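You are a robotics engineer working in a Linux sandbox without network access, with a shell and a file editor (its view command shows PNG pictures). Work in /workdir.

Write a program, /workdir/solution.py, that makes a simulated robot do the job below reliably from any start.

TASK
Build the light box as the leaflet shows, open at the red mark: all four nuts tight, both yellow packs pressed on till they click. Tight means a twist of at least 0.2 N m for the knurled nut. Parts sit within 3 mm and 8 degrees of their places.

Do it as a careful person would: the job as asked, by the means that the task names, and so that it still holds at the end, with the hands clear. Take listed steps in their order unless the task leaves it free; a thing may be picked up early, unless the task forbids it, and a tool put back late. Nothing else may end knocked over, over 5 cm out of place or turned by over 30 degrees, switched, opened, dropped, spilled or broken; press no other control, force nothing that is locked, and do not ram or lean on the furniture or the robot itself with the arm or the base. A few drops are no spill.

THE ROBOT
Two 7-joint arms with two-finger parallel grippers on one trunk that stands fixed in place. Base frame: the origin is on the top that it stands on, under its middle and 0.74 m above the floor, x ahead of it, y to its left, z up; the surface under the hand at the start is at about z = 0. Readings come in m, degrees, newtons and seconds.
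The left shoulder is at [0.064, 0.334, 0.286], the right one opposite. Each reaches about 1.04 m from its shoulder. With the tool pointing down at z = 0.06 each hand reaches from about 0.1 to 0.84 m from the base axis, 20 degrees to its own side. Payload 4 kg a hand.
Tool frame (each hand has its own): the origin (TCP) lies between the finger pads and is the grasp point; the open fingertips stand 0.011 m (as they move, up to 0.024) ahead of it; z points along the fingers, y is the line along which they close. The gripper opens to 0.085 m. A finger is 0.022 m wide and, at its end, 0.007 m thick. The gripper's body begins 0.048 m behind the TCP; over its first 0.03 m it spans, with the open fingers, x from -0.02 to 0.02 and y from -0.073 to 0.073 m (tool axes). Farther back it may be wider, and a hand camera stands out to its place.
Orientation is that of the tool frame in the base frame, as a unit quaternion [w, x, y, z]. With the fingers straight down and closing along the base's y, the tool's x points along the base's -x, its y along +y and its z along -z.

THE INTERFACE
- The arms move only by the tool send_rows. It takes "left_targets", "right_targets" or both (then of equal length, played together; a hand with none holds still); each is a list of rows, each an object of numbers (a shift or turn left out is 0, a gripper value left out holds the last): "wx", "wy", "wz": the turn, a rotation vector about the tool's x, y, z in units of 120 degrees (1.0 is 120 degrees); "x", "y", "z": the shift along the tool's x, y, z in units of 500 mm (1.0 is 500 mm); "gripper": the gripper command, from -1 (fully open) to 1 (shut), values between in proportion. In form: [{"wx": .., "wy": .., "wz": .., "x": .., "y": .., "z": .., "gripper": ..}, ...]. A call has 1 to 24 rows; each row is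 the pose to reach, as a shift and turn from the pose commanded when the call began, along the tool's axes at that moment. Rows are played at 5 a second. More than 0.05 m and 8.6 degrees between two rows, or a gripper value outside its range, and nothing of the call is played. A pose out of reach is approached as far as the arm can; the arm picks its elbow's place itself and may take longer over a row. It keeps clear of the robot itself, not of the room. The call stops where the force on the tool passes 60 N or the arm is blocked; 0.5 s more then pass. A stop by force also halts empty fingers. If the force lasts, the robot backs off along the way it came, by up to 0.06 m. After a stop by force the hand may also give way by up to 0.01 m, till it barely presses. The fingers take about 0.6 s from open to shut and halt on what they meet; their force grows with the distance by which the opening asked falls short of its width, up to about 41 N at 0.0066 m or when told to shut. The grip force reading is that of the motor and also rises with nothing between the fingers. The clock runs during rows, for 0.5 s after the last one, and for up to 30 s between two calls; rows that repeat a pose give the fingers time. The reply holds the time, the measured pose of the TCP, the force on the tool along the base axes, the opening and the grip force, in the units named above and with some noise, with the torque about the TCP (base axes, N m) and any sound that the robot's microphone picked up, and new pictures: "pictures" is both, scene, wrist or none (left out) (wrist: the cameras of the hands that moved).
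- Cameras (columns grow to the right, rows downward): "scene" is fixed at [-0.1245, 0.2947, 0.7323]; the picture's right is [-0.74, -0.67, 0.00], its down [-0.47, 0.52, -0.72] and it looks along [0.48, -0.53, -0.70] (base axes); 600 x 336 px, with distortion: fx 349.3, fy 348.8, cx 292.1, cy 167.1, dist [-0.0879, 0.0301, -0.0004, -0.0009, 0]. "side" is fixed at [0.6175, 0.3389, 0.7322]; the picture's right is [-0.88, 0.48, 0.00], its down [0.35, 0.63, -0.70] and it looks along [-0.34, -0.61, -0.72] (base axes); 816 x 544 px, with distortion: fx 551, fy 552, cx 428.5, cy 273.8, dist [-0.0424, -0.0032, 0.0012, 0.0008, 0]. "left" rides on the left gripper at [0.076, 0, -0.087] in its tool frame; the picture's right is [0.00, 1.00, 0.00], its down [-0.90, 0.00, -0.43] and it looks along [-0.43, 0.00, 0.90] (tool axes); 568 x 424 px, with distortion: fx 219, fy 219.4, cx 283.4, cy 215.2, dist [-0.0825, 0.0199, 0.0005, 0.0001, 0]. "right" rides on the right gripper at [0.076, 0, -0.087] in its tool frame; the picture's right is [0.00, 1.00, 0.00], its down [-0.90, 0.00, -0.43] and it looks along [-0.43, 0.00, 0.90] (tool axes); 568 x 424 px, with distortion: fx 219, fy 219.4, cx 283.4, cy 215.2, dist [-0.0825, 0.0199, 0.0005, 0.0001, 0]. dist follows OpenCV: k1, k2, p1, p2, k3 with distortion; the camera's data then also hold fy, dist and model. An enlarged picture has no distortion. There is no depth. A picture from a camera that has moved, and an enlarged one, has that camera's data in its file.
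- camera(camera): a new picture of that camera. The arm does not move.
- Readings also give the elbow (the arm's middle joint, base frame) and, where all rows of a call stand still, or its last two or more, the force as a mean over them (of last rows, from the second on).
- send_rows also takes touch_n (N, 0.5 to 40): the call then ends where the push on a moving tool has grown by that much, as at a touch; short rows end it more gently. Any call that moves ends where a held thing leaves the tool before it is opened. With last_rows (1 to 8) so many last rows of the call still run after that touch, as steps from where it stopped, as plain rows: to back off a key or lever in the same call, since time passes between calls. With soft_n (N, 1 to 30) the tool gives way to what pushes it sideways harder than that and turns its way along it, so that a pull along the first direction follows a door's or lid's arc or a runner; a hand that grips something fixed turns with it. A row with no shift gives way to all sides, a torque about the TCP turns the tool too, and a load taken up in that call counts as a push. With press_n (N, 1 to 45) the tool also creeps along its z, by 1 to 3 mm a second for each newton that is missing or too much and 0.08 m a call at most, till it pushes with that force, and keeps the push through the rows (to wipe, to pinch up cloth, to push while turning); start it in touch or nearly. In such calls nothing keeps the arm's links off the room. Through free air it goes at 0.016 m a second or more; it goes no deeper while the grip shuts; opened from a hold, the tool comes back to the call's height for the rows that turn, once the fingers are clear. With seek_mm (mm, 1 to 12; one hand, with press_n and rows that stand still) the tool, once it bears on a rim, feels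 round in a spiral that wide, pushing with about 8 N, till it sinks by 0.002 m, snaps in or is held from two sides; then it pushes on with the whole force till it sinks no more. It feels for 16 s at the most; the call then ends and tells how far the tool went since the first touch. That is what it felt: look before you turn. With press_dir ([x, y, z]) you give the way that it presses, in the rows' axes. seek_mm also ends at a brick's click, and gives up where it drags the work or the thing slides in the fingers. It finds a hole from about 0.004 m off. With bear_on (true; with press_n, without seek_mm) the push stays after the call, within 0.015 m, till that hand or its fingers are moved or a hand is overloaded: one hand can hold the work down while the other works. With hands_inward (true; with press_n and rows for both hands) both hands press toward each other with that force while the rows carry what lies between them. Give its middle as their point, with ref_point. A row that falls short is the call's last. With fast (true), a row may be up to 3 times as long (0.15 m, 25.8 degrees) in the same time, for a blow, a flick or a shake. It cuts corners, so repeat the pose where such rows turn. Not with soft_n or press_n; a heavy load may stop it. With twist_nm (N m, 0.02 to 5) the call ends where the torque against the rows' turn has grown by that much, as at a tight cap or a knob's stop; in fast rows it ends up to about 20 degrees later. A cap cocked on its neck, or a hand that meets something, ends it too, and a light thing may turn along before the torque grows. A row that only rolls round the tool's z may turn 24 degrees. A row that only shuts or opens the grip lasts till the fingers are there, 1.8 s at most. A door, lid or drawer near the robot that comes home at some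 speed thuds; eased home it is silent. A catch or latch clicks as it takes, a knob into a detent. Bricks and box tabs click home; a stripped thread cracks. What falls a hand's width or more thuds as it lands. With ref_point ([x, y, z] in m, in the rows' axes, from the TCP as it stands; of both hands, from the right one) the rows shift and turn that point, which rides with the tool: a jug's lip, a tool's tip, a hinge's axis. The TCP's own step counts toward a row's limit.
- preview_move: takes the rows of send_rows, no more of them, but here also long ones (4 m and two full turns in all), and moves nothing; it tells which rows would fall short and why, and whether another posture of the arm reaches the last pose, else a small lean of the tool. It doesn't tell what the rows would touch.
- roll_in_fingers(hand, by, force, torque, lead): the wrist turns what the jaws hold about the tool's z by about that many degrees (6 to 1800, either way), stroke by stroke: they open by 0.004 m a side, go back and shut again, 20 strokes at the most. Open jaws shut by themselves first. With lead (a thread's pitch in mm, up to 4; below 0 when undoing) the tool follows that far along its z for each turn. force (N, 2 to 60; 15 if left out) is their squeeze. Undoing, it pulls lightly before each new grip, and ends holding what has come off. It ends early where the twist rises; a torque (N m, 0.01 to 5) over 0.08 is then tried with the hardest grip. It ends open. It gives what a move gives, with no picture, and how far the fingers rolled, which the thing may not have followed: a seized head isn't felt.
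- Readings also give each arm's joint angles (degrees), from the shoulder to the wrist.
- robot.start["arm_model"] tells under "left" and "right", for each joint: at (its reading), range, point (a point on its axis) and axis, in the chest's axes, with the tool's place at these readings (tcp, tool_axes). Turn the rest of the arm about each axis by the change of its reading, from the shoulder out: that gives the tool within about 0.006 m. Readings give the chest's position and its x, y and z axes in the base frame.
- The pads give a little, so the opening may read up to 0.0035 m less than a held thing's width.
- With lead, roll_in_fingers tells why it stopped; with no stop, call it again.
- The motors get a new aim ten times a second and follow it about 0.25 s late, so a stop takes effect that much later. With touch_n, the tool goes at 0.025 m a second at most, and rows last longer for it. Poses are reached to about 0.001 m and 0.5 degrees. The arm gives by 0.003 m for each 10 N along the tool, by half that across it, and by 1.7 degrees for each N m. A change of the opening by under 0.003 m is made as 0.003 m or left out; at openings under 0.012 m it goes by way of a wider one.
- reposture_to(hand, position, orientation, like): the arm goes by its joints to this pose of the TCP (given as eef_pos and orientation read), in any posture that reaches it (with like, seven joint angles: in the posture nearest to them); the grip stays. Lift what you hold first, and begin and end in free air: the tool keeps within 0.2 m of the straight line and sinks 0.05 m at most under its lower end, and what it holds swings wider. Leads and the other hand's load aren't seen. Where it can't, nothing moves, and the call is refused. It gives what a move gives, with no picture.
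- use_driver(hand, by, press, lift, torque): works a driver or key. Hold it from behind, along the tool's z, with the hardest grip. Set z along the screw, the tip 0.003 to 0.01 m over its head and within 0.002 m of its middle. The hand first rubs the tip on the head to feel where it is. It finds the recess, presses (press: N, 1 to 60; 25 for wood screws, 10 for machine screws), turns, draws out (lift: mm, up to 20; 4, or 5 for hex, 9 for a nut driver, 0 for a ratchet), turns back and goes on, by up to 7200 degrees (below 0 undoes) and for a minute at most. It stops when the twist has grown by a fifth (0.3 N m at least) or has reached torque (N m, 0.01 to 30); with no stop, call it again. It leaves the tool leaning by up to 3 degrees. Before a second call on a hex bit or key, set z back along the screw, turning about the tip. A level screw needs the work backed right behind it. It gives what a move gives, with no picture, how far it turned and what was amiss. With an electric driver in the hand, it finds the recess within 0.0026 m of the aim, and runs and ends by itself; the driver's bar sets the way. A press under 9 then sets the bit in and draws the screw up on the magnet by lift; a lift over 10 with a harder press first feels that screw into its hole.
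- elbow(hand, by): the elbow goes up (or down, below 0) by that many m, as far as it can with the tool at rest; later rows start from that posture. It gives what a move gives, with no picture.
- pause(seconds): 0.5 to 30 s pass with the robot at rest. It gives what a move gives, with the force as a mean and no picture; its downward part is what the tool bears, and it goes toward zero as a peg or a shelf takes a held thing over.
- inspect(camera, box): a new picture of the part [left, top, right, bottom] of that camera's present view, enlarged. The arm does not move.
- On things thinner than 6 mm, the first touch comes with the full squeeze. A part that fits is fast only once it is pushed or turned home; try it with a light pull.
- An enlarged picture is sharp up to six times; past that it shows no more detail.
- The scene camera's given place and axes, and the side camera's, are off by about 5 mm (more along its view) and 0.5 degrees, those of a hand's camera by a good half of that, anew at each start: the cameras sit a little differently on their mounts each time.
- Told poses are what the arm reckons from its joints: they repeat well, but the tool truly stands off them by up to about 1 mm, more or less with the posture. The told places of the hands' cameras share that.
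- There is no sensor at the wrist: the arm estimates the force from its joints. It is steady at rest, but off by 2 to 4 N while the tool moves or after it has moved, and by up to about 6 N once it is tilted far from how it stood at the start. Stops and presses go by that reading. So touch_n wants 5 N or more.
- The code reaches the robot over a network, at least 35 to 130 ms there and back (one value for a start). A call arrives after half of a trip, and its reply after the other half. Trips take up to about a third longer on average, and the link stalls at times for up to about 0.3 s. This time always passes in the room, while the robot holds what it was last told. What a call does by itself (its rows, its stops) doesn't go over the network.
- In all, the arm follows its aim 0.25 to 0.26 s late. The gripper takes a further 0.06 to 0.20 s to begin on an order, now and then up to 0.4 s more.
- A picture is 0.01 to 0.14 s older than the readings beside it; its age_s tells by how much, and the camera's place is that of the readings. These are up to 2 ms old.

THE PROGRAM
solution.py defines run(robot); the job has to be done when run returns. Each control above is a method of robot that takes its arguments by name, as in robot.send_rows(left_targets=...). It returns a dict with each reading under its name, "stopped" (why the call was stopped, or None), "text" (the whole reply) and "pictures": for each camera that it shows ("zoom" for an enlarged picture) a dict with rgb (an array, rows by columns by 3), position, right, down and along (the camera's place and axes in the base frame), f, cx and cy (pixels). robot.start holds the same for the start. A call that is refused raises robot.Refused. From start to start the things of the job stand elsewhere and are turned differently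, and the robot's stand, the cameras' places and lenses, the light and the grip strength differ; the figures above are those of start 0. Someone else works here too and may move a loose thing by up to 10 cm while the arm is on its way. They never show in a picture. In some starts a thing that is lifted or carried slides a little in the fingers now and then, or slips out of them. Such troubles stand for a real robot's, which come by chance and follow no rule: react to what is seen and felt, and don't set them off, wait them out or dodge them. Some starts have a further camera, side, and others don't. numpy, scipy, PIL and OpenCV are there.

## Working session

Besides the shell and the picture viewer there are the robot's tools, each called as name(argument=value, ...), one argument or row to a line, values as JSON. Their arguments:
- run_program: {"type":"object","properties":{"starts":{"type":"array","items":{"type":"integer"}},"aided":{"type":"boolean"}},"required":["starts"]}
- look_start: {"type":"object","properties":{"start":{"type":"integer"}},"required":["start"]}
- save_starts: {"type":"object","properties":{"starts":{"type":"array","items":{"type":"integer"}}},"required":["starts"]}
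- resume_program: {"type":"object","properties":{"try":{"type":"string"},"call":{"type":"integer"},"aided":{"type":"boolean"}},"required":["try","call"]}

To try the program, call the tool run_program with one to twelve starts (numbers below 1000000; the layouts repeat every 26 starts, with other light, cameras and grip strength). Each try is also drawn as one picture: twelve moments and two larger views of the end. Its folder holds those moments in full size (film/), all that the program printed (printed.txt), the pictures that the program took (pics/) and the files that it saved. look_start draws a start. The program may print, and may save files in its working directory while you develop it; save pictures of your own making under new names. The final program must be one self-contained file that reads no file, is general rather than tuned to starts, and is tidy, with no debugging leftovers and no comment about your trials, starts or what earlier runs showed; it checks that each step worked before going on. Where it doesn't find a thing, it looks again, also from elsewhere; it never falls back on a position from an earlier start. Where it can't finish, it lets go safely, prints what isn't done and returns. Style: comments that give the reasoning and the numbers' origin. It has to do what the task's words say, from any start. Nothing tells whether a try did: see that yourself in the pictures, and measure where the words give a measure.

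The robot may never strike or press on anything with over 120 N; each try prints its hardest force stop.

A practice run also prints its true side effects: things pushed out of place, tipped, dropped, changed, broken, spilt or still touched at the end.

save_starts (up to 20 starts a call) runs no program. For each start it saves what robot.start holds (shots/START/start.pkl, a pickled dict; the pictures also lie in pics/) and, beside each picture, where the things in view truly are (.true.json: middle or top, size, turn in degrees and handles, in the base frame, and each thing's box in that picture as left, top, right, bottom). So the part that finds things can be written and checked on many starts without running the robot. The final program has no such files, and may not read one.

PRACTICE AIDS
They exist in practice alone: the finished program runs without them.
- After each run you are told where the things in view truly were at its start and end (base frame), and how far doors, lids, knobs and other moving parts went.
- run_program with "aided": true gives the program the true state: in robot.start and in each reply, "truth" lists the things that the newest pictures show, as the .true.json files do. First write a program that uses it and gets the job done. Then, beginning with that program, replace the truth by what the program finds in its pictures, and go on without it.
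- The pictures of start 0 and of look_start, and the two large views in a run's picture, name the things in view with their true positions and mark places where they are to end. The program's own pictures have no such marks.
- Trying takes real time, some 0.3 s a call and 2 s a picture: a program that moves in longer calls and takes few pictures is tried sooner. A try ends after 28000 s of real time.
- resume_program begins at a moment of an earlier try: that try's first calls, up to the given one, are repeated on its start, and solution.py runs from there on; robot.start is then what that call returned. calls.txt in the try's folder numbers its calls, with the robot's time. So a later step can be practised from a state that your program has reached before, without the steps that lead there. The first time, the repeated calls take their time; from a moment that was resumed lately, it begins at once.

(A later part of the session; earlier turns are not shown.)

```bash
cd /workdir && cat src/10_base.py src/20_shapes.py src/25_parts.py
```

```text
from itertools import combinations, islice

import cv2
import numpy as np
from scipy import fft
from scipy.ndimage import distance_transform_edt
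from scipy.optimize import least_squares
from scipy.spatial.transform import Rotation

MM = 0.001
UP = np.array([0.0, 0.0, 1.0])


class Trouble(Exception):
    """A step went wrong in a way that its caller may try again."""


# ---------------------------------------------------------------- geometry

def frame(p=(0, 0, 0), R=None):
    T = np.eye(4)
    T[:3, 3] = p
    if R is not None:
        T[:3, :3] = R
    return T


def rot(axis, degrees):
    return frame(R=Rotation.from_euler(axis, degrees, degrees=True).as_matrix())


def flat(x, y, z, yaw):
    return frame((x, y, z)) @ rot("z", yaw)


def shifted(T, d):
    return frame(d) @ T


def inv(T):
    return frame(-T[:3, :3].T @ T[:3, 3], T[:3, :3].T)


def apply(T, P):
    return np.asarray(P, float) @ T[:3, :3].T + T[:3, 3]


def twist(v):
    """Six numbers (shift in m, rotation vector in rad) as a frame."""
    return frame(v[:3], Rotation.from_rotvec(v[3:]).as_matrix())


def untwist(T):
    return np.r_[T[:3, 3], Rotation.from_matrix(T[:3, :3]).as_rotvec()]


def yaw_of(T):
    return np.degrees(np.arctan2(T[1, 0], T[0, 0]))


def wrap(angle, period=360.0):
    return (angle + period / 2) % period - period / 2


def apart(A, B):
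    return np.linalg.norm(A[:2, 3] - B[:2, 3])


def unit(v):
    return v / np.maximum(np.linalg.norm(v, axis=-1, keepdims=True), 1e-12)


def hand_pose(p, yaw, lean=0.0):
    """Fingers down, the hand camera on the side that yaw points to; lean tips
    the wrist toward the camera's side, about the line along which the jaws close."""
    return flat(*p, yaw) @ rot("y", lean) @ rot("x", 180)


def lean_of(T):
    return np.degrees(np.arctan2(-T[2, 0], -T[2, 2]))


# ---------------------------------------------------------------- shapes

def rectangle(lx, ly, x=0.0, y=0.0):
    return np.array([(-1, -1), (1, -1), (1, 1), (-1, 1)]) * [lx / 2, ly / 2] + [x, y]


def circle(diameter, x=0.0, y=0.0, n=24):
    a = np.arange(n) * 2 * np.pi / n
    return np.c_[np.cos(a), np.sin(a)] * diameter / 2 + [x, y]


class Solid:
    """An upright convex prism; it hides what is behind it and must not be run into."""

    def __init__(self, outline, z0, z1):
        side = np.roll(outline, -1, 0) - outline
        out = unit(np.c_[side[:, 1], -side[:, 0], np.zeros(len(side))])
        self.normals = np.vstack([out, UP, -UP])
        self.offsets = np.r_[(out[:, :2] * outline).sum(1), z1, -z0]
        self.corners = np.array([(x, y, z) for x, y in outline for z in (z0, z1)])

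    def distance(self, P):
        return (P @ self.normals.T - self.offsets).max(-1)

    def hides(self, eye, P, grow):
        start = self.normals @ eye - self.offsets - grow
        rate = (P - eye) @ self.normals.T
        t = -start / np.where(np.abs(rate) < 1e-9, 1e-9, rate)
        enter = np.where(rate < 0, t, -np.inf).max(1)
        leave = np.where(rate >= 0, t, np.inf).min(1)
        return (enter < leave) & (enter < 1) & (leave > 0)


class Shape:
    """A part as solids and as points along its edges, each with the edge's
    direction and the normals of the two faces that meet there.  The origin is
    the middle of the underside, x runs along the length."""

    def __init__(self):
        self.solids = []
        self.points = np.zeros((0, 4, 3))

    def edge(self, a, b, face1, face2, step):
        a, b = np.array(a, float), np.array(b, float)
        n = max(1, round(np.linalg.norm(b - a) / step))
        new = [(a + (b - a) * (i + 0.5) / n, unit(b - a), face1, face2) for i in range(n)]
        self.points = np.concatenate([self.points, np.array(new, float)])
        return self

    def rim(self, outline, z, step, up=1, out=1):
        """The edge round a top (up=1) or bottom face; out=-1 for a hole, 0 for a print."""
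        for a, b in zip(outline, np.roll(outline, -1, 0)):
            side = unit(np.array([b[1] - a[1], a[0] - b[0], 0])) * out if out else UP
            self.edge([*a, z], [*b, z], UP * up, side, step)
        return self

    def solid(self, outline, z0, z1):
        self.solids.append(Solid(outline, z0, z1))
        return self

    def sides(self, outline, z0, z1, step):
        faces = Solid(outline, z0, z1).normals[:-2]
        for i, corner in enumerate(outline):
            self.edge([*corner, z0], [*corner, z1], faces[i], faces[i - 1], step)
        return self

    def block(self, outline, z0, z1, step):
        self.solid(outline, z0, z1).rim(outline, z1, step).rim(outline, z0, step, up=-1)
        return self.sides(outline, z0, z1, step)


# Sizes were measured in enlarged pictures, heights also by touch.  Edges are a little
# rounded, so that a block's outline looks half a millimetre smaller than the block.
ROUNDED = 0.5 * MM
PLATE, RECESS_FLOOR, ROD_TOP = 14 * MM, 8 * MM, 156 * MM
POST_TOP, RAIL_TOP, BAR_TOP = 124 * MM, 132 * MM, 144 * MM
RODS = rectangle(180 * MM, 130 * MM)


def box_shape(length, width, height, step):
    return Shape().block(rectangle(length - ROUNDED, width - ROUNDED), 0, height, step)


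def round_shape(diameter, z0, z1, chamfer=0.0):
    side, low, high = circle(diameter, n=48), z0 + chamfer, z1 - chamfer
    shape = Shape().solid(side, z0, high).sides(side, low, high, 2 * MM)
    return shape.rim(circle(diameter - 2 * chamfer, n=48), z1, 5 * MM).rim(side, low, 5 * MM, up=-1)


def pack_shape(length=50 * MM, width=22 * MM, height=20 * MM, r=2.5 * MM):
    """The pack's edges are so round that only its silhouette is sharp."""
    shape = Shape().solid(rectangle(length - r, width - r), r / 2, height - r / 2)
    inner = rectangle(length - 2 * r, width - 2 * r)
    for a, b in zip(inner, np.roll(inner, -1, 0)):
        side = unit(np.array([b[1] - a[1], a[0] - b[0], 0]))
        for z, up in ((height - r, UP), (r, -UP)):
            faces = [side * np.cos(t) + up * np.sin(t) for t in np.linspace(0, np.pi / 2, 7)]
            for f, g in zip(faces, faces[1:]):
                out = unit(f + g) * r
                shape.edge(np.r_[a, z] + out, np.r_[b, z] + out, f, g, np.linalg.norm(b - a) / 16)
    return shape


def plate_shape():
    shape = box_shape(0.21, 0.16, PLATE, 6 * MM)
    for x, y in RODS:
        shape.solid(rectangle(8 * MM, 8 * MM, x, y), 0, ROD_TOP)
    return shape


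def rods_shape(places):
    """The rods' threaded ends: 6 mm thick, chamfered to 4 mm."""
    shape = Shape()
    for x, y in places:
        thread = circle(6 * MM, x, y)
        shape.solid(thread, 0, ROD_TOP - 1.5 * MM).sides(thread, POST_TOP, ROD_TOP - 1.5 * MM, MM)
        shape.rim(circle(4 * MM, x, y), ROD_TOP, MM)
    return shape


def post_shape():
    half, groove, core, height = 12 * MM, 2.25 * MM, 7.6 * MM, 110 * MM
    side = np.array([(-half, -half), (-groove, -half), (-groove, -core), (groove, -core), (groove, -half)])
    section = np.vstack([side @ rot("z", -a)[:2, :2] for a in (0, 90, 180, 270)])
    shape = Shape().solid(rectangle(2 * half, 2 * half), 0, height)
    shape.rim(section, height, 1.5 * MM).rim(rectangle(8.7 * MM, 8.7 * MM), height, 1.5 * MM, out=-1)
    shape.rim(section, 0, 1.5 * MM, up=-1)
    faces = shape.solids[0].normals[:4]
    for i in range(4):
        for k, other in ((0, faces[i - 1]), (1, faces[i]), (4, faces[i])):
            shape.edge([*section[5 * i + k], 0], [*section[5 * i + k], height], faces[i], other, 6 * MM)
    return shape


def panel_shape(length, height=108 * MM):
    """Seen edge on, a panel shows its length only by its short edges, so these get more points."""
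    shape = box_shape(length, 3.3 * MM, height, 3 * MM)
    for x in (-1, 1):
        for z, up in ((0, -UP), (height, UP)):
            end = x * (length - ROUNDED) / 2
            shape.edge([end, -MM, z], [end, MM, z], up, [x, 0, 0], 0.25 * MM)
    return shape


def strip_shape(length, height):
    shape = box_shape(length, 24 * MM, height, 3 * MM)
    for x in (-1, 1):
        shape.rim(circle(8 * MM, x * (length / 2 - 12 * MM), n=16), height, MM, out=-1)
    return shape


def bar_shape():
    shape = strip_shape(204 * MM, 12 * MM)
    for x in (-1, 1):
        shape.rim(rectangle(8 * MM, 8 * MM, x * 12 * MM), 12 * MM, MM, out=0)
    return shape


def nut_shape():
    return round_shape(26 * MM, 4 * MM, 16 * MM).rim(circle(8 * MM, n=16), 16 * MM, MM, out=-1)


# Colours as mean and spread of log red/green, log green/blue and log green, each less that of
# the wooden table, which takes out the camera's cast and gain.  Measured over many pictures.
COLOURS = {"wood": ((0.02, 0.03, -0.15), (0.06, 0.06, 0.6)),
           "mark": ((0.64, -0.22, -0.55), (0.25, 0.12, 0.5)),
           "base": ((-0.29, -0.19, 0.2), (0.05, 0.05, 0.5)),
           "puck": ((-0.11, -0.15, 0.05), (0.04, 0.05, 0.45)),
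           "post": ((-0.16, -0.29, -0.1), (0.06, 0.06, 0.6)),
           "backdrop": ((-0.33, -0.46, -0.85), (0.08, 0.08, 0.5)),
           "diffuser": ((-0.15, -0.27, -0.25), (0.07, 0.1, 0.6)),
           "rail": ((0.55, 0.15, -0.45), (0.18, 0.25, 0.6)),
           "light bar": ((-0.16, -0.29, -0.85), (0.06, 0.07, 0.5)),
           "nut": ((-0.02, 0.38, -0.05), (0.13, 0.15, 0.7)),
           "pack": ((0.05, 0.95, -0.2), (0.15, 0.35, 0.7))}


class Kind:
    """A kind of part.  It looks the same after a turn by symmetry (a fine step stands for round)
    and may stand at the heights in feet: on its holder or on the table.  The jaws open by spare
    a side and take it bite below its top, at one of the grips (offset along it, turn)."""

    def __init__(self, name, shape, size, symmetry, feet=(0,), bite=0, spare=0, grips=((0, 0),)):
        self.name, self.shape, self.symmetry, self.grips = name, shape, symmetry, grips
        self.length, self.width, self.height = np.array(size) * MM
        self.feet, self.bite, self.spare = np.array(feet) * MM, bite * MM, spare * MM
        self.round = symmetry < 90
        self.outline = circle(self.width) if self.round else rectangle(self.length, self.width)
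        self.body = Solid(self.outline, 0, self.height)
        self.corners = Solid(rectangle(self.length, self.width), 0, self.height).corners
        # Points just inside the part: from any side they show its colour.
        self.skin = np.c_[np.vstack([self.outline * 0.6, self.outline * 0.4]),
                          [self.height - min(self.height / 8, 0.012)] * 2 * len(self.outline)]


BASE = Kind("base", plate_shape(), (210, 160, 14), 180)
PUCK = Kind("puck", round_shape(0.05, 0, 0.024, MM), (50, 50, 24), 15, bite=15, spare=7)
POST = Kind("post", post_shape(), (24, 24, 110), 90, (10, 0), bite=32, spare=7)
BACKDROP = Kind("backdrop", panel_shape(0.164), (164, 3, 108), 180, (5,), bite=42, spare=12, grips=[(20, 0)])
DIFFUSER = Kind("diffuser", panel_shape(0.114), (114, 3, 108), 180, (5,), bite=42, spare=12)
RAIL = Kind("rail", strip_shape(0.154, 0.008), (154, 24, 8), 180, (12, 0), bite=7.5, spare=5)
BAR = Kind("light bar", bar_shape(), (204, 24, 12), 180, (12, 0), bite=10, spare=5,
           grips=[(offset, 0) for offset in (0, -20, 20, -42, 42)])
NUT = Kind("nut", nut_shape(), (26, 26, 16), 15, bite=13, spare=6)
PACK = Kind("pack", pack_shape(), (50, 22, 20), 180, bite=14, spare=6, grips=[(0, 0), (0, 90)])
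PANELS = BACKDROP, DIFFUSER
RECESS = Shape().rim(circle(51.5 * MM, n=48), PLATE, 5 * MM, out=-1)
SLOT = Shape().solid(rectangle(0.18, 0.04), -0.005, 0.022)


class Thing:
    def __init__(self, kind, pose):
        self.kind, self.pose = kind, pose
```

```bash
cd /workdir && cat src/30_vision.py src/40_arm.py
```

```text
# ---------------------------------------------------------------- pictures

class View:
    """A picture with its camera.  mount is the measured error of the told camera place."""

    def __init__(self, picture, mount=np.eye(4), blockers=()):
        self.rgb = np.asarray(picture["rgb"], np.float32)
        self.size = np.array(self.rgb.shape[1::-1])
        self.focal = np.array([picture["f"], picture.get("fy", picture["f"])])
        self.centre = np.array([picture["cx"], picture["cy"]])
        self.dist = picture.get("dist", np.zeros(5))
        axes = np.array([picture[k] for k in ("right", "down", "along")]).T
        self.told = frame(picture["position"], Rotation.from_matrix(axes).as_matrix())
        self.mount, self.blockers = mount, list(blockers)
        self._slopes = {}

    @property
    def pose(self):
        return self.told @ self.mount

    def project(self, P):
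        Q = apply(inv(self.pose), P)
        depth = np.maximum(Q[..., 2], 1e-6)
        # The lens formula folds back far outside the picture, so clip there.
        x, y = np.clip(Q[..., 0] / depth, -2.2, 2.2), np.clip(Q[..., 1] / depth, -2.2, 2.2)
        k1, k2, p1, p2 = self.dist[:4]
        r = x * x + y * y
        g = 1 + k1 * r + k2 * r * r
        return np.stack([x * g + 2 * p1 * x * y + p2 * (r + 2 * x * x),
                         y * g + p1 * (r + 2 * y * y) + 2 * p2 * x * y], -1) * self.focal + self.centre

    def shows(self, P, others=(), border=4):
        uv = self.project(P)
        seen = ((uv > border) & (uv < self.size - 1 - border)).all(-1)
        eye = self.pose[:3, 3]
        for shape, T, grow in [(s, T, 1.5 * MM) for s, T in self.blockers] + list(others):
            back = inv(T)
            for solid in shape.solids:
                seen[seen] = ~solid.hides(apply(back, eye), apply(back, P[seen]), grow)
        return seen

    def slopes(self, level):
        """Gradients of brightness and of two colour ratios at 1/2**level of the size.
        Ratios don't change in a shadow, so they count more than brightness."""
        if level not in self._slopes:
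            small = cv2.GaussianBlur(self.rgb, (0, 0), 0.8)
            for _ in range(level):
                small = cv2.pyrDown(small)
            r, g, b = np.moveaxis(np.log(small + 20), -1, 0)
            layers = np.dstack([g, 2.5 * (r - g), 2 * (g - b)])
            self._slopes[level] = np.stack([cv2.Sobel(layers, cv2.CV_32F, *d, scale=1 / 8)
                                            for d in ((1, 0), (0, 1))], -1)
        return self._slopes[level]


def sample(image, uv):
    flat_uv = np.float32(uv).reshape(len(uv), -1, 2)
    got = cv2.remap(image, flat_uv[..., 0], flat_uv[..., 1], cv2.INTER_LINEAR, borderMode=cv2.BORDER_REPLICATE)
    return got.reshape(uv.shape[:-1] + image.shape[2:])


def outline_in(view, shape, T, axes, others):
    """The shape's visible edge points: pixels, edge normals, and how the pixels
    move with each of the given twists of the shape."""
    P, along, face1, face2 = np.moveaxis(shape.points, 1, 0)
    ray = unit(apply(inv(T), view.pose[:3, 3]) - P)
    a, b, bend = (face1 * ray).sum(1), (face2 * ray).sum(1), (face1 * face2).sum(1)
    # The facets of a round side show no edge except along its silhouette.
    keep = np.where((bend > 0.9) & (bend < 0.9999), a * b < 0, np.maximum(a, b) > 0.02)
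    keep &= np.abs((along * ray).sum(1)) < 0.985
    P, along = P[keep], along[keep]
    keep = view.shows(apply(T, P), [(shape, T, -0.6 * MM)] + [(s, S, 1 * MM) for s, S in others])
    P, along = P[keep], along[keep]
    uv = view.project(apply(T, P))
    tangent = unit(view.project(apply(T, P + along * 1e-4)) - uv)
    moves = [(view.project(apply(T @ twist(a * 1e-4), P)) - uv) / 1e-4 for a in axes]
    return uv, tangent[:, ::-1] * [1, -1], np.stack(moves, -1)


def edge_strength(view, level, uv, normal):
    """0 to 1: how clearly an edge with this normal runs through each pixel."""
    slopes = view.slopes(level)
    at = np.clip(np.rint(uv / 2 ** level).astype(int), 0, np.array(slopes.shape[1::-1]) - 1)
    g = slopes[at[..., 1], at[..., 0]]
    nx, ny = np.float32(normal[..., :1]), np.float32(normal[..., 1:])
    across = np.sqrt(((g[..., 0] * nx + g[..., 1] * ny) ** 2).sum(-1))
    along = np.sqrt(((g[..., 1] * nx - g[..., 0] * ny) ** 2).sum(-1))
    net = np.maximum(across - along, 0)
    return net / (net + 0.06)


def nearest_edges(view, uv, normal, reach):
    """For each point the sub-pixel distance to the best edge across it, and whether there is one."""
    steps = np.arange(-reach - 1.5, reach + 1.6, 0.5)
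    tangent = normal[:, ::-1] * [1, -1]
    line = uv[:, None] + steps[:, None] * normal[:, None]
    profile = sum(sample(view.rgb, line + t * tangent[:, None]) for t in (-2, -1, 0, 1, 2)) / 5
    change = profile[:, 4:] + profile[:, 3:-1] - profile[:, 1:-3] - profile[:, :-4]
    slope = np.linalg.norm(change, axis=-1) / 3
    left, mid, right = slope[:, :-2], slope[:, 1:-1], slope[:, 2:]
    steps = steps[3:-3]
    merit = np.where((mid >= left) & (mid > right), np.sqrt(mid), 0) * np.exp(-0.7 * (steps / reach) ** 2)
    i, k = np.arange(len(uv)), merit.argmax(1)
    a, b, c = left[i, k], mid[i, k], right[i, k]
    offset = steps[k] + 0.25 * (a - c) / np.minimum(a - 2 * b + c, -1e-6)
    # Grain gives slopes of about one grey level a pixel.
    return offset, (merit[i, k] > 0) & (b > 2.0 + 0.008 * profile.mean((1, 2)))


X, Y, Z, ROLL, PITCH, YAW = np.eye(6)
DEG = np.radians(1)


class Fit:
    """quality is the share of the visible edge points that lie on an edge; hold is the
    mean square of how far these move with each freedom, which says how well it is fixed."""

    def __init__(self, pose, quality=0.0, hold=None):
        self.pose, self.quality, self.hold = pose, quality, hold


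def search(views, shape, T, freedom, others):
    """Coarse-to-fine search of the pose over the ranges in freedom; the few best poses."""
    axes, ranges = np.array([a for a, _ in freedom]), np.array([r for _, r in freedom])
    seen = [(v,) + outline_in(v, shape, T, axes, others) for v in views]
    seen = [(v, uv[::k], n[::k], J[::k]) for v, uv, n, J in seen if len(uv) for k in [1 + len(uv) // 160]]
    if not seen:
        return []
    pixels = np.sqrt(np.mean(np.concatenate([(J ** 2).sum(1) for _, _, _, J in seen]), 0))
    level = 0
    while level < 4 and np.prod(2 * np.ceil(ranges * pixels / 2 ** level / 1.5) + 1) > 5000:
        level += 1
    step = 1.5 * 2 ** level / pixels
    grid = [np.linspace(-r, r, 2 * int(np.ceil(r / s)) + 1) * (r > 0.4 * s) for r, s in zip(ranges, step)]
    tries = np.stack(np.meshgrid(*[np.unique(g) for g in grid]), -1).reshape(-1, len(axes))
    around = np.stack(np.meshgrid(*[(-1, 0, 1)] * len(axes)), -1).reshape(-1, len(axes))
    while True:
        score = sum(edge_strength(v, level, uv + np.einsum("nik,mk->mni", J, tries), n).sum(1)
                    for v, uv, n, J in seen)
        best = []
        for k in np.argsort(-score)[:300]:
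            if len(best) < 6 and all(np.abs((tries[k] - b) / step).max() > 1.6 for b in best):
                best.append(tries[k])
        if level == 0:
            return [T @ twist(b @ axes) for b in best[:3]]
        level, step = level - 1, step / 2
        tries = np.concatenate([b + around * step for b in best])


def refine(views, shape, T, freedom, others):
    axes, ranges = np.array([a for a, _ in freedom]), np.array([r for _, r in freedom])
    for reach in (4, 3, 2.5, 2, 2):
        rows = [(np.einsum("ni,nik->nk", n, J),) + nearest_edges(v, uv, n, reach)
                for v in views for uv, n, J in [outline_in(v, shape, T, axes, others)] if len(uv)]
        if not rows:
            return Fit(T)
        A, offset, found = (np.concatenate(c) for c in zip(*rows))
        move = np.zeros(len(axes))
        for _ in range(4):
            w = found / (1 + ((offset - A @ move) / (0.3 * reach)) ** 2) ** 2
            # The weak prior keeps a freedom that the picture says nothing about where it was.
            move = np.linalg.solve((A.T * w) @ A + np.diag(9 / ranges ** 2), (A.T * w) @ offset)
        T = T @ twist(move @ axes)
    # The few extra points in the divisor keep a mostly hidden shape from scoring well.
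    return Fit(T, np.sum(found & (np.abs(offset - A @ move) < 1.2)) / (len(offset) + 2), (A.T * w) @ A / (w.sum() + 2))


def fit(views, shape, T, freedom, others=()):
    """Lay a shape's edges on those in the pictures.  freedom lists (twist, range) in the shape's own axes."""
    fits = [refine(views, shape, S, freedom, others) for S in search(views, shape, T, freedom, others)]
    return max(fits, key=lambda f: f.quality, default=Fit(T))


def on_table(reach, turn=0.0):
    return [(X, reach), (Y, reach)] + ([(YAW, turn * DEG)] if turn else [])


def about(T, freedom):
    """Twists given in the frame T, as twists in the frame that T is given in."""
    return [(untwist(T @ twist(a * 1e-4) @ inv(T)) / 1e-4, r) for a, r in freedom]


# ---------------------------------------------------------------- the arm

# From the arm model: the right shoulder, and the lengths of upper arm, forearm and wrist to TCP.
SHOULDER = np.array([0.06, -0.33, 0.286])
UPPER_ARM, FOREARM, HAND_LENGTH = 0.4208, 0.3143, 0.3095
ELBOW = 0.078  # its housing reaches 0.07 m from the told point
OPEN = 0.085


def azimuth(p):
    return np.degrees(np.arctan2(p[1] - SHOULDER[1], p[0] - SHOULDER[0]))


def posture(T, side=1):
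    """Joint angles for a hand pose with the elbow up, in the upright plane through
    shoulder and wrist, where it can't swing into the wall.  side is -1 for the left arm."""
    wrist = T[:3, 3] - HAND_LENGTH * T[:3, 2] - SHOULDER * [1, side, 1]
    heading, d = np.degrees(np.arctan2(wrist[1], wrist[0])), np.linalg.norm(wrist)

    def angle(p, q, opposite):
        return np.degrees(np.arccos(np.clip((p * p + q * q - opposite ** 2) / (2 * p * q), -1, 1)))

    elbow = 180 - angle(UPPER_ARM, FOREARM, d)
    shoulder = np.degrees(np.arccos(wrist[2] / d)) - angle(UPPER_ARM, d, FOREARM)
    rest = inv(rot("z", heading) @ rot("y", shoulder + elbow)) @ T @ rot("z", 180)
    a, b, c = Rotation.from_matrix(rest[:3, :3]).as_euler("ZYZ", degrees=True)
    if abs(a) > 90:
        a, b, c = wrap(a + 180), -b, wrap(c + 180)
    return np.array([heading * side, shoulder, 0, elbow, -a * side, b, -c * side])


def links(q):
    """Elbow and hand frames of the right arm in such a posture."""
    elbow = frame(SHOULDER) @ rot("z", q[0]) @ rot("y", q[1]) @ frame(UP * UPPER_ARM)
    wrist = elbow @ rot("y", q[3]) @ frame(UP * FOREARM) @ rot("z", -q[4]) @ rot("y", q[5])
    return elbow, wrist @ frame(UP * HAND_LENGTH) @ rot("z", 180 - q[6])


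def tips_ahead(opening):
    """How far the fingertips stand ahead of the TCP: 11 mm when open, 24 mm when shut, on 57 mm links."""
    return 0.011 + 0.057 * (np.sqrt(1 - (0.64 - (OPEN - opening) / 0.114) ** 2) - 0.768)


def hand_balls(opening):
    """The hand as balls (x, y, z, radius in the tool frame), sized from pictures of it."""
    h, t = opening / 2 / MM, tips_ahead(opening) / MM
    half = [(x, h + 3.5, t - z, 4) for x in (-7, 0, 7) for z in (4, 12, 22, 32)]
    half += [(x, h + y, t - z, 9) for x in (-6, 6) for y, z in ((10, 42), (20, 54))]
    half += [(0, 50 + h / 4, -55, 14), (0, 50 + h / 4, -78, 14), (0, 30, -62, 21)]
    half += [(-42, 8, -112, 24), (55, 25, -175, 30)]
    axis = [(0, 0, -z, 42) for z in (92, 120, 150)] + [(0, 0, -z, 50) for z in (190, 230, 270, 310)]
    return np.array(half + [(x, -y, z, r) for x, y, z, r in half] + axis + [(52, 0, -112, 18), (82, 0, -98, 23)]) * MM


class Dropped(Trouble):
    """The held part has left the jaws."""


class Refused(Trouble):
    """The robot wouldn't carry out a call; nothing has moved."""


class Arm:
    """The right arm.  Rows count from the pose last commanded, which is kept as aim."""

    def __init__(self, robot):
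        self.robot, self.state = robot, dict(robot.start)
        self.aim = self.pose
        self.holding = None  # the width of what the jaws hold
        self.heard = ""

    def call(self, control, aim=None, **arguments):
        try:
            reply = getattr(self.robot, control)(**arguments)
        except self.robot.Refused as refusal:
            raise Refused(f"{control} was refused: {refusal}")
        self.state.update(reply)
        self.heard += " ".join(line for line in reply["text"].splitlines() if line.startswith("heard"))
        self.aim = self.pose if reply["stopped"] or aim is None else aim
        if self.holding and self.opening < min(self.holding / 3, self.holding - 2 * MM):
            self.holding = None
            raise Dropped("the part slipped out of the jaws")
        return reply["stopped"]

    @property
    def pose(self):
        w, x, y, z = self.state["right_orientation"]
        return frame(self.state["right_eef_pos"], Rotation.from_quat([x, y, z, w]).as_matrix())

    @property
    def opening(self):
        return self.state["right_grip_width"]

    @property
    def force(self):
        """How hard the tool bears down."""
        return self.state["right_contact_force"][2]

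    def reposture(self, T, hand="right"):
        x, y, z, w = Rotation.from_matrix(T[:3, :3]).as_quat().tolist()
        return self.call("reposture_to", T if hand == "right" else self.aim, hand=hand, position=T[:3, 3].tolist(),
                         orientation=[w, x, y, z], like=posture(T, 1 if hand == "right" else -1).tolist())

    def play(self, poses, **options):
        rows = [dict(zip(("x", "y", "z", "wx", "wy", "wz"),
                         (untwist(inv(self.aim) @ T) / np.repeat([0.5, 120 * DEG], 3)).tolist())) for T in poses]
        return self.call("send_rows", None if "press_n" in options else poses[-1], right_targets=rows, **options)

    def move(self, T, step=0.02, **options):
        """A straight line to T, step metres (or four times as many radians) a row."""
        start = self.aim
        way = untwist(inv(start) @ T)
        n = max(1, int(np.ceil(max(np.linalg.norm(way[:3]), np.linalg.norm(way[3:]) / 4) / step)))
        poses = [start @ twist(way * (i + 1) / n) for i in range(n)]
        for i in range(0, n, 24):
            stopped = self.play(poses[i:i + 24], **options)
            if stopped:
                return stopped
        return None

    def grip(self, opening):
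        self.holding = None
        self.call("send_rows", self.aim, right_targets=[{"gripper": float(np.clip(1 - 2 * opening / OPEN, -1, 1))}])
```

```bash
cd /workdir && cat src/50_scene.py src/60_plan.py
```

```text
# ---------------------------------------------------------------- finding things

CELL = 2 * MM
TABLE = np.stack(np.meshgrid(np.arange(384) * CELL - 0.04, np.arange(640) * CELL - 0.82, [0.0], indexing="ij"), -1)[:, :, 0]


def tints(rgb):
    r, g, b = np.moveaxis(np.log(rgb + 6), -1, 0)
    return np.stack([r - g, g - b, g], -1)


def wood_tint(view):
    """The table's colour: the median of the bright, tan pixels over the work place."""
    P = TABLE[70:270:4, 200:460:4].reshape(-1, 3)
    t = tints(sample(view.rgb, view.project(P[view.shows(P)]))[:, None])[:, 0]
    return np.median(t[(t[:, 0] > 0.05) & (t[:, 0] < 0.5) & (t[:, 1] > 0.15) & (t[:, 1] < 0.8) & (t[:, 2] > 4.2)], 0)


def likeness(rgb, wood, colour):
    mean, spread = COLOURS[colour]
    return np.float32(np.exp(-0.5 * (((tints(rgb) - wood - mean) / spread) ** 2).sum(-1)))


def colour_at(views, wood, colour, P, others=()):
    """How well the colour fits at these points, as a mean over the views that show them."""
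    got = [likeness(sample(v.rgb, v.project(Q)), wood, colour) for v in views
           for Q in [P[v.shows(P, [(s, T, 2 * MM) for s, T in others])]] if len(Q)]
    return np.concatenate(got).mean() if got else 0.0


def covered(view, bodies, grow):
    """A mask of the pixels that these bodies cover, grow pixels wider."""
    mask = np.zeros(view.rgb.shape[:2], np.uint8)
    for shape, T in bodies:
        for solid in shape.solids:
            cv2.fillConvexPoly(mask, cv2.convexHull(np.int32(np.rint(view.project(apply(T, solid.corners))))), 1)
    return np.float32(cv2.dilate(mask, np.ones((2 * grow + 1,) * 2)))


def laid_out(view, image, P):
    """The image's values where the points P show, and 0 outside of it."""
    uv = np.float32(view.project(P))
    return cv2.remap(np.float32(image), uv[..., 0], uv[..., 1], cv2.INTER_LINEAR)


def overlay(views, wood, kind, foot, others):
    """All views laid on the plane of the part's top, where only things of that height
    agree: edges (strength and doubled angle as a complex number), and the part's colour."""
    edges, paint, total, most = 0, 0, 0, 1e-9
    P = TABLE + UP * (foot + kind.height)
    for view in views:
        clear = laid_out(view, 1 - covered(view, view.blockers + others, 2), P)
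        weight = cv2.erode(clear, np.ones((3, 3))) / ((P - view.pose[:3, 3]) ** 2).sum(-1) ** 2
        layers = laid_out(view, tints(cv2.GaussianBlur(view.rgb, (0, 0), 0.6) + 14) * [2.5, 2, 1], P)
        slope = sum(cv2.Sobel(layers, cv2.CV_32F, *d, scale=1 / 8) * k for d, k in (((0, 1), 1), ((1, 0), 1j)))
        tensor = (slope ** 2).sum(-1)
        edges += weight * tensor / (np.abs(tensor) + 0.05 ** 2)
        paint += weight * laid_out(view, likeness(view.rgb, wood, kind.name), TABLE + UP * (foot + kind.skin[0, 2]))
        total, most = total + weight, np.maximum(most, weight)
    # What one view alone shows may be at any height, so it counts half.
    return edges / (total + most), paint / (total + most)


def sightings(views, wood, kind, foot, others, count):
    """Poses where the outline of the part's top lies on edges and holds its colour, best first."""
    edges, paint = (fft.fft2(np.complex64(m)) for m in overlay(views, wood, kind, foot, others))
    rim = np.moveaxis(Shape().rim(kind.outline, 0, CELL / 2).points, 1, 0)
    step = min(np.degrees(3 * CELL / kind.length), 15)
    best, best_yaw = np.zeros(edges.shape), np.zeros(edges.shape)

    def matched(spectrum, P, values):
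        pattern = np.zeros(spectrum.shape, np.complex64)
        np.add.at(pattern, tuple(np.rint(P[:, :2] / CELL).astype(int).T), values / len(P))
        return np.maximum(fft.ifft2(spectrum * np.conj(fft.fft2(pattern))).real, 0)

    for yaw in [0] if kind.round else np.arange(0, kind.symmetry, step):
        T = rot("z", yaw)
        normal = apply(T, rim[3]) @ [1, 1j, 0]
        inside = np.vstack([apply(T, rim[0]) * k for k in (0.4, 0.55, 0.7)])
        score = matched(edges, apply(T, rim[0]), normal ** 2) * matched(paint, inside, 1.0)
        best, best_yaw = np.maximum(best, score), np.where(score > best, yaw, best_yaw)
    peaks = np.argwhere((best == cv2.dilate(best, np.ones((9, 9)))) & (best > 0.015))
    peaks = sorted(map(tuple, peaks), key=lambda at: -best[at])[:count]
    return [flat(*TABLE[at][:2], foot, best_yaw[at]) for at in peaks]


def standing(kind, reach, turn):
    """The freedom of a loose part; a panel also leans in its slot."""
    lean = about(frame(UP * kind.height), [(ROLL, 3 * DEG)]) if kind in PANELS else []
    return on_table(reach, 0 if kind.round else turn) + lean


def overlap(a, b):
    """Whether the middle line of one thing runs through the other."""
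    def inside(p, q):
        line = apply(inv(q.pose) @ p.pose, np.outer(np.linspace(-0.4, 0.4, 17), [p.kind.length, 0, 0]))
        return ((np.abs(line[:, :2]) < [q.kind.length / 2 + 4 * MM, q.kind.width / 2 + 8 * MM]).all(1)).any()
    return inside(a, b) or inside(b, a)


def rated(views, wood, kind, T, freedom, others):
    """The part fitted near T.  In many pictures real parts scored over 0.75 and look-alikes under 0.7."""
    found = fit(views, kind.shape, T, freedom, list(others) + [(SLOT, T)] * (kind in PANELS))
    found.quality *= min(colour_at(views, wood, kind.name, apply(found.pose, kind.skin), others) / 0.2, 1)
    return found


def detect(views, wood, kind, count, known):
    """Up to count parts of a kind that are none of the known things."""
    others = [(t.kind.shape, t.pose) for t in known]
    fits = []
    for foot in kind.feet:
        for T in sightings(views, wood, kind, foot, others, count + 4):
            P = apply(T, kind.skin)
            near = sorted(views, key=lambda v: np.linalg.norm(v.pose[:3, 3] - P[0]) / (v.shows(P).mean() + 1e-3))
            fits.append(rated(near[:3], wood, kind, T, standing(kind, 6 * MM, 3), others))
    things = []
    for found in sorted(fits, key=lambda f: -f.quality):
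        thing = Thing(kind, found.pose)
        if found.quality > 0.68 and not any(overlap(thing, t) for t in known + things):
            things.append(thing)
    return things[:count]


class Clutter:
    """Wall, leaflet and whatever else stands around: all the space through which
    no view shows the table or a known body.  That errs on the large side."""
    STEP = 3 * CELL

    def __init__(self, views, wood, bodies):
        floor, levels = TABLE[::3, ::3], np.arange(60) * self.STEP
        free = np.zeros((len(levels),) + floor.shape[:2], bool)
        votes = np.zeros(floor.shape[:2])
        for view in views:
            table = cv2.erode(np.float32(likeness(view.rgb, wood, "wood") > 0.2), np.ones((3, 3)))
            known, clear = covered(view, bodies, 4), 1 - covered(view, view.blockers, 3)
            free |= np.array([laid_out(view, np.maximum(table, known) * clear, floor + UP * z) > 0.5 for z in levels])
            votes += laid_out(view, (2 * table - 1) * (1 - known) * clear, floor)
        # Nothing hangs over the table, so above a free place all is free.  Specks are noise.
        height = np.uint8((~np.logical_or.accumulate(free)).sum(0))
        height = cv2.morphologyEx(cv2.medianBlur(height, 5), cv2.MORPH_CLOSE, np.ones((3, 3)))
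        # The leaflet at the far side slopes back at 60 degrees, which views from the front can't carve.
        behind = np.zeros(height.shape[1])
        for x, row in zip(floor[:, 0, 0], height):
            behind = (behind + 1) * (row > 0)
            if x > 0.45:
                row[:] = np.minimum(row, 0.08 / self.STEP + 2.2 * behind)
        solid = height[..., None] > np.arange(len(levels))
        self.gaps = (distance_transform_edt(~solid) - distance_transform_edt(solid)) * self.STEP
        self.bare = distance_transform_edt((votes > 0) & (height == 0)) * self.STEP
        self.wall = np.median([floor[0, row.argmax(), 1] for row in height == 0 if row.any()])

    def cells(self, P):
        return tuple(np.clip(np.rint((P - TABLE[0, 0]) / self.STEP).astype(int), 0, np.array(self.gaps.shape) - 1).T)

    def distance(self, P):
        return self.gaps[self.cells(P)]

    def bare_table(self, P):
        """How far the bare table reaches round these points."""
        return self.bare[self.cells(P)[:2]]


# ---------------------------------------------------------------- planning

CRUISE = 0.195  # hand and load cross the table above this: 35 mm over the finished box


def raised(T, load=()):
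    """T moved up until fingertips and load (points in the tool frame) are at cruising height."""
    lowest = apply(T, [(-0.011, 0, 0.024), (0.011, 0, 0.024), *load])[:, 2].min()
    return shifted(T, UP * max(CRUISE - lowest, 0))


def reachable(T):
    """Within the joints' ranges (elbow 2 to 145, wrist 117 and 175 degrees), with a margin."""
    q = posture(T)
    return 22 < q[3] < 141 and abs(q[5]) < 112 and abs(q[6]) < 166 and (abs(q[4]) < 60 or abs(q[5]) > 25)


class Grip:
    """The hand in a part's frame: as it comes, and once the jaws are shut.  The two
    differ by the skew, through which the closing jaws turn a part that lies on the table."""

    def __init__(self, kind, lean=0, offset=0, turn=0, skew=0):
        self.span = kind.length if turn else kind.width
        a, s = np.radians(abs(lean)), np.radians(abs(skew))
        # The hand leans about a point 8 mm behind the fingertips, which goes
        # up so that the corners of the 22 mm wide fingers come no lower.
        pads = hand_pose(UP * (kind.height - kind.bite + (8 * np.cos(a) + 11 * np.sin(a)) * MM), turn, lean)
        hand = pads @ frame([0, 0, 8 * MM - tips_ahead(self.span)])
        self.coming, self.shut = (flat(offset * MM, 0, 0, angle) @ hand for angle in (skew, 0))
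        self.opening = self.span / np.cos(s) + (22 * MM / np.cos(a) + kind.bite * np.tan(a)) * np.tan(s) + 2 * kind.spare
        self.load = apply(inv(self.shut), kind.corners)
        balls = hand_balls(self.opening)
        self.fits = (kind.body.distance(apply(self.coming, balls[:, :3])) > balls[:, 3] + MM).all()


class Room:
    """What the arm must not run into."""

    def __init__(self):
        # The robot's own parts: the right arm's column, the parked left arm, the camera mast.
        self.fixed = [Solid(circle(0.105, *SHOULDER[:2], n=12), 0, 0.34),
                      Solid(circle(0.15, SHOULDER[0], -SHOULDER[1], n=12), 0, 0.8),
                      Solid(circle(0.15, 0.03, 0, n=12), 0, 0.12),
                      Solid(circle(0.11, -0.02, 0, n=12), 0, 0.8)]
        self.wall, self.clutter, self.base = -np.inf, None, None
        self.loose, self.built = [], []

    def bodies(self, but=None):
        """Shape and pose of each known part; built parts are kept in the base's frame."""
        found = [(t.kind.shape, t.pose) for t in self.loose if t is not but]
        found += [(t.kind.shape, self.base @ t.pose) for t in self.built if t is not but]
        return found + ([] if self.base is None else [(BASE.shape, self.base)])

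    def box(self):
        """The base with what is built on it, as one coarse shape."""
        shape = plate_shape()
        for t in self.built:
            outline, z = t.kind.outline @ t.pose[:2, :2].T + t.pose[:2, 3], t.pose[2, 3]
            shape.block(outline, z, z + t.kind.height, 8 * MM)
        return shape

    def clearance(self, poses, opening, load=(), but=None):
        """The least gaps that hand, elbow and load leave at these hand poses: to what
        is known for sure, and to the clutter, which may be smaller than it seems."""
        balls = np.vstack([hand_balls(opening)] + [(*p, 0) for p in load])
        P = np.vstack([np.vstack([apply(T, balls[:, :3]), links(posture(T))[0][:3, 3]]) for T in poses])
        radius = np.tile(np.r_[balls[:, 3], ELBOW], len(poses))
        gap = np.minimum(P[:, 2] + 0.02, P[:, 1] - self.wall)
        for solid in self.fixed:
            gap = np.minimum(gap, solid.distance(P))
        low = P[:, 2] - radius < CRUISE
        for shape, T in self.bodies(but):
            Q = apply(inv(T), P[low])
            for solid in shape.solids:
                gap[low] = np.minimum(gap[low], solid.distance(Q))
        near = P[:, 2] < 0.45
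        return (gap - radius).min(), (self.clutter.distance(P[near]) - radius[near]).min() if self.clutter else 1

    def best_turn(self, thing, pose, grip, hand):
        """Of the poses that are the same to the part, the one where the hand (given
        in its frame) can best come straight down.  Returns a cost and that pose."""
        best = np.inf, None
        for turn in range(0, 360, thing.kind.symmetry):
            S = pose @ rot("z", turn)
            low, high = S @ hand, raised(S @ hand, grip.load)
            cost = abs(posture(low)[6]) / 100
            if cost < best[0] and reachable(low) and reachable(high):
                way = [shifted(low, UP * z) for z in np.arange(0, high[2, 3] - low[2, 3] + 0.02, 0.02)]
                swung = () if np.allclose(hand, grip.shut) else grip.load
                gap, doubtful = self.clearance(way, grip.opening, swung, but=thing)
                cost += np.inf if gap < 2 * MM else 8 * max(1 - min(gap, doubtful) / (15 * MM), 0) ** 2
                if cost < best[0]:
                    best = cost, S
        return best

    def plan(self, thing, goals, skews=(0,)):
        """A grip that suits the thing and one of the goals: its cost and (grip, pose to take it at,
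        pose to put it at).  The hand leans only as far as the arm's reach or an obstacle asks for."""
        best, kind = (np.inf, None), thing.kind
        choices = [(abs(lean) / 8 + rank * 0.7 + abs(skew) / 8, lean, *where, skew)
                   for lean in range(-48, 49, 6) for rank, where in enumerate(kind.grips) for skew in skews if not (skew and where[1])]
        for cost, *choice in sorted(choices):
            if cost >= best[0]:
                break
            grip = Grip(kind, *choice)
            taking, source = self.best_turn(thing, thing.pose, grip, grip.coming) if grip.fits else (np.inf, None)
            for goal in goals if cost + taking < best[0] else ():
                putting, target = self.best_turn(thing, goal, grip, grip.shut)
                if cost + taking + putting < best[0]:
                    best = cost + taking + putting, (grip, source, target)
        return best

    def free_spots(self, thing):
        """Poses on bare table with room for the fingers, those at a handy distance from the shoulder first."""
        kind = thing.kind
        line = np.outer(np.linspace(-0.5, 0.5, 9), [kind.length - kind.width, 0, 0])
        places = TABLE[60:270:10, ::10].reshape(-1, 3)
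        rank = np.abs(np.linalg.norm(places[:, :2] - SHOULDER[:2], axis=1) - 0.33)
        for p in places[np.argsort(rank + 0.2 * np.linalg.norm(places - thing.pose[:3, 3], axis=1))]:
            for turn in (0,) if kind.round else (0, 45, -45, 90):
                T = flat(*p, azimuth(p) + turn)
                P, room = apply(T, line) + UP * 0.013, kind.width / 2 + 0.022
                if self.clutter.bare_table(P).min() > room and all(
                        solid.distance(apply(inv(S), P)).min() > room for shape, S in self.bodies() for solid in shape.solids):
                    yield T

    def way_is_clear(self, A, B, opening, load):
        a, b = posture(A), posture(B)
        poses = [links(a + (b - a) * t)[1] for t in np.linspace(0, 1, 19)]
        ends = np.minimum(np.array(self.clearance([A, B], opening, load)) - MM, [12 * MM, 0])
        return all(self.clearance(poses, opening, load) >= ends)
```

```bash
cd /workdir && cat src/70_job.py
```

```text
# ---------------------------------------------------------------- looking and handling

def finger_shape(opening):
    """The fingers and their links, as far as they hide things from the hand camera."""
    shape, h, t = Shape(), opening / 2, tips_ahead(opening)
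    for s in (-1, 1):
        shape.solid(rectangle(0.022, 0.006, 0, s * (h + 0.0048)), t - 0.04, t)
        shape.solid(rectangle(0.03, 0.03, 0, s * (h + 0.018)), -0.06, t - 0.03)
    return shape.solid(rectangle(0.04, 0.14), -0.09, -0.06)


def upright(T):
    return flat(*T[:3, 3], yaw_of(T))


def likeliest(shift, noise):
    """How a part has moved in the jaws, from a measured shift.  One picture hardly tells a
    shift along its view from none, so weigh it against what is usual: a firm hold, or a slide."""
    cases = []
    for chance, spread in ((0.85, (0.7, 0.7, 0.4, 0.3, 0.4, 0.4)), (0.15, (2, 0.7, 8, 0.3, 3, 0.4))):
        prior = np.diag((np.repeat([MM, DEG], 3) * spread) ** 2)
        weighed = np.linalg.solve(prior + noise, shift)
        cases.append((2 * np.log(chance) - shift @ weighed - np.linalg.slogdet(prior + noise)[1], prior @ weighed))
    return max(cases, key=lambda case: case[0])[1]


class Worker:
    """Looks at things, takes them up and sets them down."""

    def __init__(self, robot):
        self.arm, self.room = Arm(robot), Room()
        self.wide = View(robot.start["pictures"]["right"])
        self.camera = inv(self.arm.pose) @ self.wide.told
        self.mount, self.calibrated, self.wood = np.eye(4), False, None
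        # The held thing; the hand in its frame when it was taken, and as last measured.
        self.held = self.taken = self.grasp = None

    def foresee(self, hand):
        """The hand camera's view from this pose, without its picture."""
        view = self.wide
        view.told, view.mount, view.blockers = hand @ self.camera, self.mount, [(finger_shape(self.arm.opening), hand)]
        if self.arm.holding:
            view.blockers.append((self.held.kind.shape, hand @ inv(self.grasp)))
        return view

    def look(self, points=None, margin=8, at_held=False):
        """A picture by the hand camera, enlarged (6 times at most) to show these points."""
        arm = self.arm
        if points is None:
            arm.call("camera", arm.aim, camera="right")
        else:
            size = self.wide.size
            uv = np.clip(self.foresee(arm.pose).project(points), 0, size)
            low, high = uv.min(0) - margin, uv.max(0) + margin
            half = np.clip(((high - low) / size).max(), 1 / 6, 1) * size / 2
            middle = np.clip((low + high) / 2, half, size - half)
            box = np.rint(np.r_[middle - half, middle + half]).astype(int).tolist()
            arm.call("inspect", arm.aim, camera="right", box=box)
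        blockers = self.foresee(arm.pose).blockers[:1 if at_held else 2]
        return View(arm.state["pictures"]["right" if points is None else "zoom"], self.mount, blockers)

    def load(self):
        return apply(inv(self.grasp), self.held.kind.corners) if self.arm.holding else ()

    def rise(self):
        high = raised(self.arm.aim, self.load())
        if high[2, 3] > self.arm.aim[2, 3] + MM and self.arm.move(high, 0.015):
            raise Trouble("the hand was stopped on its way up")

    def travel(self, T):
        """Up to cruising height and across to above T.  Long ways go by the joints,
        since rows that turn the hand swing the elbow out toward the wall."""
        self.rise()
        arm, load = self.arm, self.load()
        goal = raised(T, load)
        if (np.abs(untwist(inv(arm.aim) @ goal)) < np.repeat([0.07, 6 * DEG], 3)).all() and not arm.move(goal, 0.015):
            return

        def handy(T):
            out = (T[:3, 3] - SHOULDER) * [1, 1, 0]
            return shifted(T, unit(out) * 0.33 - out)

        def midway(T):
            # Over the middle of the work place there is room to turn the wrist.
            return raised(links([20, 8, 0, 105, 0, 67, posture(T)[6]])[1], load)

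        detours = [S for S in (handy(arm.aim), midway(arm.aim), midway(goal), handy(goal)) if reachable(S)]
        for stops in ([*some, goal] for n in range(5) for some in combinations(detours, n)):
            if all(self.room.way_is_clear(A, B, arm.opening, load) for A, B in zip([arm.aim] + stops, stops)):
                try:
                    if any(arm.reposture(S) for S in stops):
                        raise Trouble("the arm was stopped on its way")
                    return
                except Refused:
                    continue
        raise Trouble("the arm found no free way")

    def calibrate(self):
        """The camera's error on its mount stays with the hand and the plate stays on the table,
        so views of the plate with the wrist turned four ways give both."""
        guess, corners = self.room.base, BASE.corners[1::2]
        views, seen = [], []
        for turn in (-135, -45, 45, 135):
            self.travel(hand_pose(guess[:3, 3], azimuth(guess[:3, 3]) + turn))
            view = self.look(apply(guess, corners), 14)
            rough = on_table(12 * MM, 3) + [(Z, 6 * MM)]
            found = fit([view], BASE.shape, guess, rough)
            found = refine([view], BASE.shape, found.pose, rough + [(ROLL, DEG), (PITCH, DEG)], ())
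            if found.quality > 0.6:
                views.append(view)
                seen.append(view.project(apply(found.pose, corners)))
        if len(views) < 4:
            raise Trouble("the base can't be made out from all sides")

        def base(p):
            return guess @ twist(np.r_[p[6:8], 0, p[8:]])

        def misses(p):
            for view in views:
                view.mount = twist(p[:6])
            pixels = [view.project(apply(base(p), corners)) - uv for view, uv in zip(views, seen)]
            # Corners are good to 0.2 px; the mount is off by about 3 mm and a quarter degree.
            return np.r_[np.ravel(pixels) / 0.2, p[:3] / (3 * MM), p[3:6] / (0.25 * DEG)]

        p = least_squares(misses, np.zeros(11), x_scale=1e-3).x
        self.mount, self.calibrated, self.room.base = twist(p[:6]), True, upright(base(p))

    def near_view(self, thing, reach):
        top = thing.kind.corners[1::2] if thing.kind is POST else thing.kind.corners
        return self.look(np.vstack([apply(shifted(thing.pose, (x, y, 0)), top) for x, y in rectangle(2 * reach, 2 * reach)]), 4)

    def measure(self, thing, views, reach, turn):
        """Renew the pose of a loose thing from close views of it."""
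        kind = thing.kind
        others = self.room.bodies(thing) + [(SLOT, thing.pose)] * (kind in PANELS)
        found = fit(views, kind.shape, thing.pose, standing(kind, reach, turn), others)
        if found.quality < 0.5:
            raise Trouble(f"the {kind.name} isn't where it was")
        thing.pose = found.pose

    def reach_for(self, thing, grip):
        """Bring the open jaws round a thing, looking from high up and again from just above it."""
        arm, kind = self.arm, thing.kind

        def hand(above=0.0):
            # A panel leans in its slot; the jaws will stand it upright over its foot.
            return shifted(upright(thing.pose) @ grip.coming, UP * above)

        self.rise()
        arm.grip(grip.opening)
        # From straight above a panel is a mere line; its ends show well only from the sides.
        views = []
        for aside in (0.055, -0.055) if kind in PANELS else (0,):
            self.travel(shifted(hand(), thing.pose[:3, 1] * aside))
            views.append(self.near_view(thing, 8 * MM))
        self.measure(thing, views, 8 * MM, 5)
        if arm.move(shifted(hand(), UP * (arm.aim[2, 3] - hand()[2, 3])), 0.015) \
                or arm.move(hand(kind.bite + 0.03), 0.02, touch_n=12):
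            raise Trouble(f"the hand met something above the {kind.name}")
        near = [self.near_view(thing, 3 * MM)]
        self.measure(thing, near + views * (kind in PANELS), 3 * MM, 1)
        if arm.move(hand(kind.bite + 0.005), 0.01, touch_n=8) or arm.move(hand(), 0.004, touch_n=8):
            if arm.pose[2, 3] > hand(2.5 * MM)[2, 3]:
                raise Trouble(f"the fingers met something at the {kind.name}")

    def take(self, thing, grip):
        arm, kind = self.arm, thing.kind
        self.reach_for(thing, grip)
        arm.grip(0)
        if not -min(4.5 * MM, grip.span / 2) < arm.opening - grip.span < 2 * MM:
            arm.grip(grip.opening)
            raise Trouble(f"the jaws didn't close on the {kind.name}")
        # The pads centre the part and lay its faces flat on themselves; along them it stays where it was.
        reached = grip.shut @ inv(upright(thing.pose) @ grip.coming) @ arm.pose
        across = grip.shut[:3, 1] * ((reached - grip.shut)[:3, 3] @ grip.shut[:3, 1])
        self.grasp = self.taken = hand_pose(reached[:3, 3] - across, yaw_of(grip.shut), lean_of(reached))
        self.held, arm.holding, thing.pose = thing, grip.span, arm.pose @ inv(self.grasp)
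        self.room.loose.remove(thing)
        # Draw it gently off its peg or out of its slot.
        arm.move(shifted(arm.aim, UP * 0.03), 0.008)

    def gauge(self):
        """Measure how the held part sits in the jaws."""
        kind, hand = self.held.kind, self.arm.pose
        pads = flat(*apply(self.taken, UP * 0.012), yaw_of(self.taken))
        guess, taken = hand @ inv(self.grasp), hand @ inv(self.taken)
        view = self.look(apply(guess, kind.corners), 16, at_held=True)
        free = about(pads, zip(np.eye(6), (2 * MM, MM, 4 * MM, DEG, 2 * DEG, DEG)))
        firm = fit([view], kind.shape, guess, about(pads, [(X, 2 * MM), (Y, MM)]))
        slid = fit([view], kind.shape, shifted(taken, -UP * kind.bite * 0.4),
                   about(pads, [(X, 4 * MM), (Y, MM), (Z, kind.bite * 0.6), (PITCH, 5 * DEG)]))
        firm, slid = (refine([view], kind.shape, f.pose, free, ()) for f in (firm, slid))
        found = slid if slid.quality > firm.quality + 0.08 else firm
        if found.quality > 0.4:
            # Shading moves whole edges by some 0.15 mm, and a part shows about six of them.
            pixels = 0.15 * MM * view.focal[0] / np.linalg.norm(view.pose[:3, 3] - apply(taken, pads[:3, 3]))
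            noise = np.linalg.inv(6 * found.hold / pixels ** 2 + np.diag(np.repeat([0.05, 1.0], 3) ** -2))
            shift = likeliest(untwist(inv(taken @ pads) @ found.pose @ pads), noise)
            self.grasp = inv(pads @ twist(shift) @ inv(pads)) @ self.taken

    def release(self):
        self.arm.grip(self.arm.holding + 2 * self.held.kind.spare)
        self.rise()

    def set_down(self, T):
        """Put the held part on the table or its holder; it is let go only once it stands.
        The push also turns back a part that has pivoted in the jaws."""
        arm, hand, kind = self.arm, T @ self.taken, self.held.kind
        self.travel(hand)
        arm.move(shifted(hand, UP * (kind.bite + 0.01)), 0.02, touch_n=12)
        arm.move(shifted(hand, -UP * 0.003), 0.002, touch_n=12 if kind in PANELS else 6)
        if arm.pose[2, 3] > hand[2, 3] + kind.bite:
            raise Trouble(f"something is in the way of setting the {kind.name} down")
        self.held.pose = T
        self.room.loose.append(self.held)
        self.release()
```

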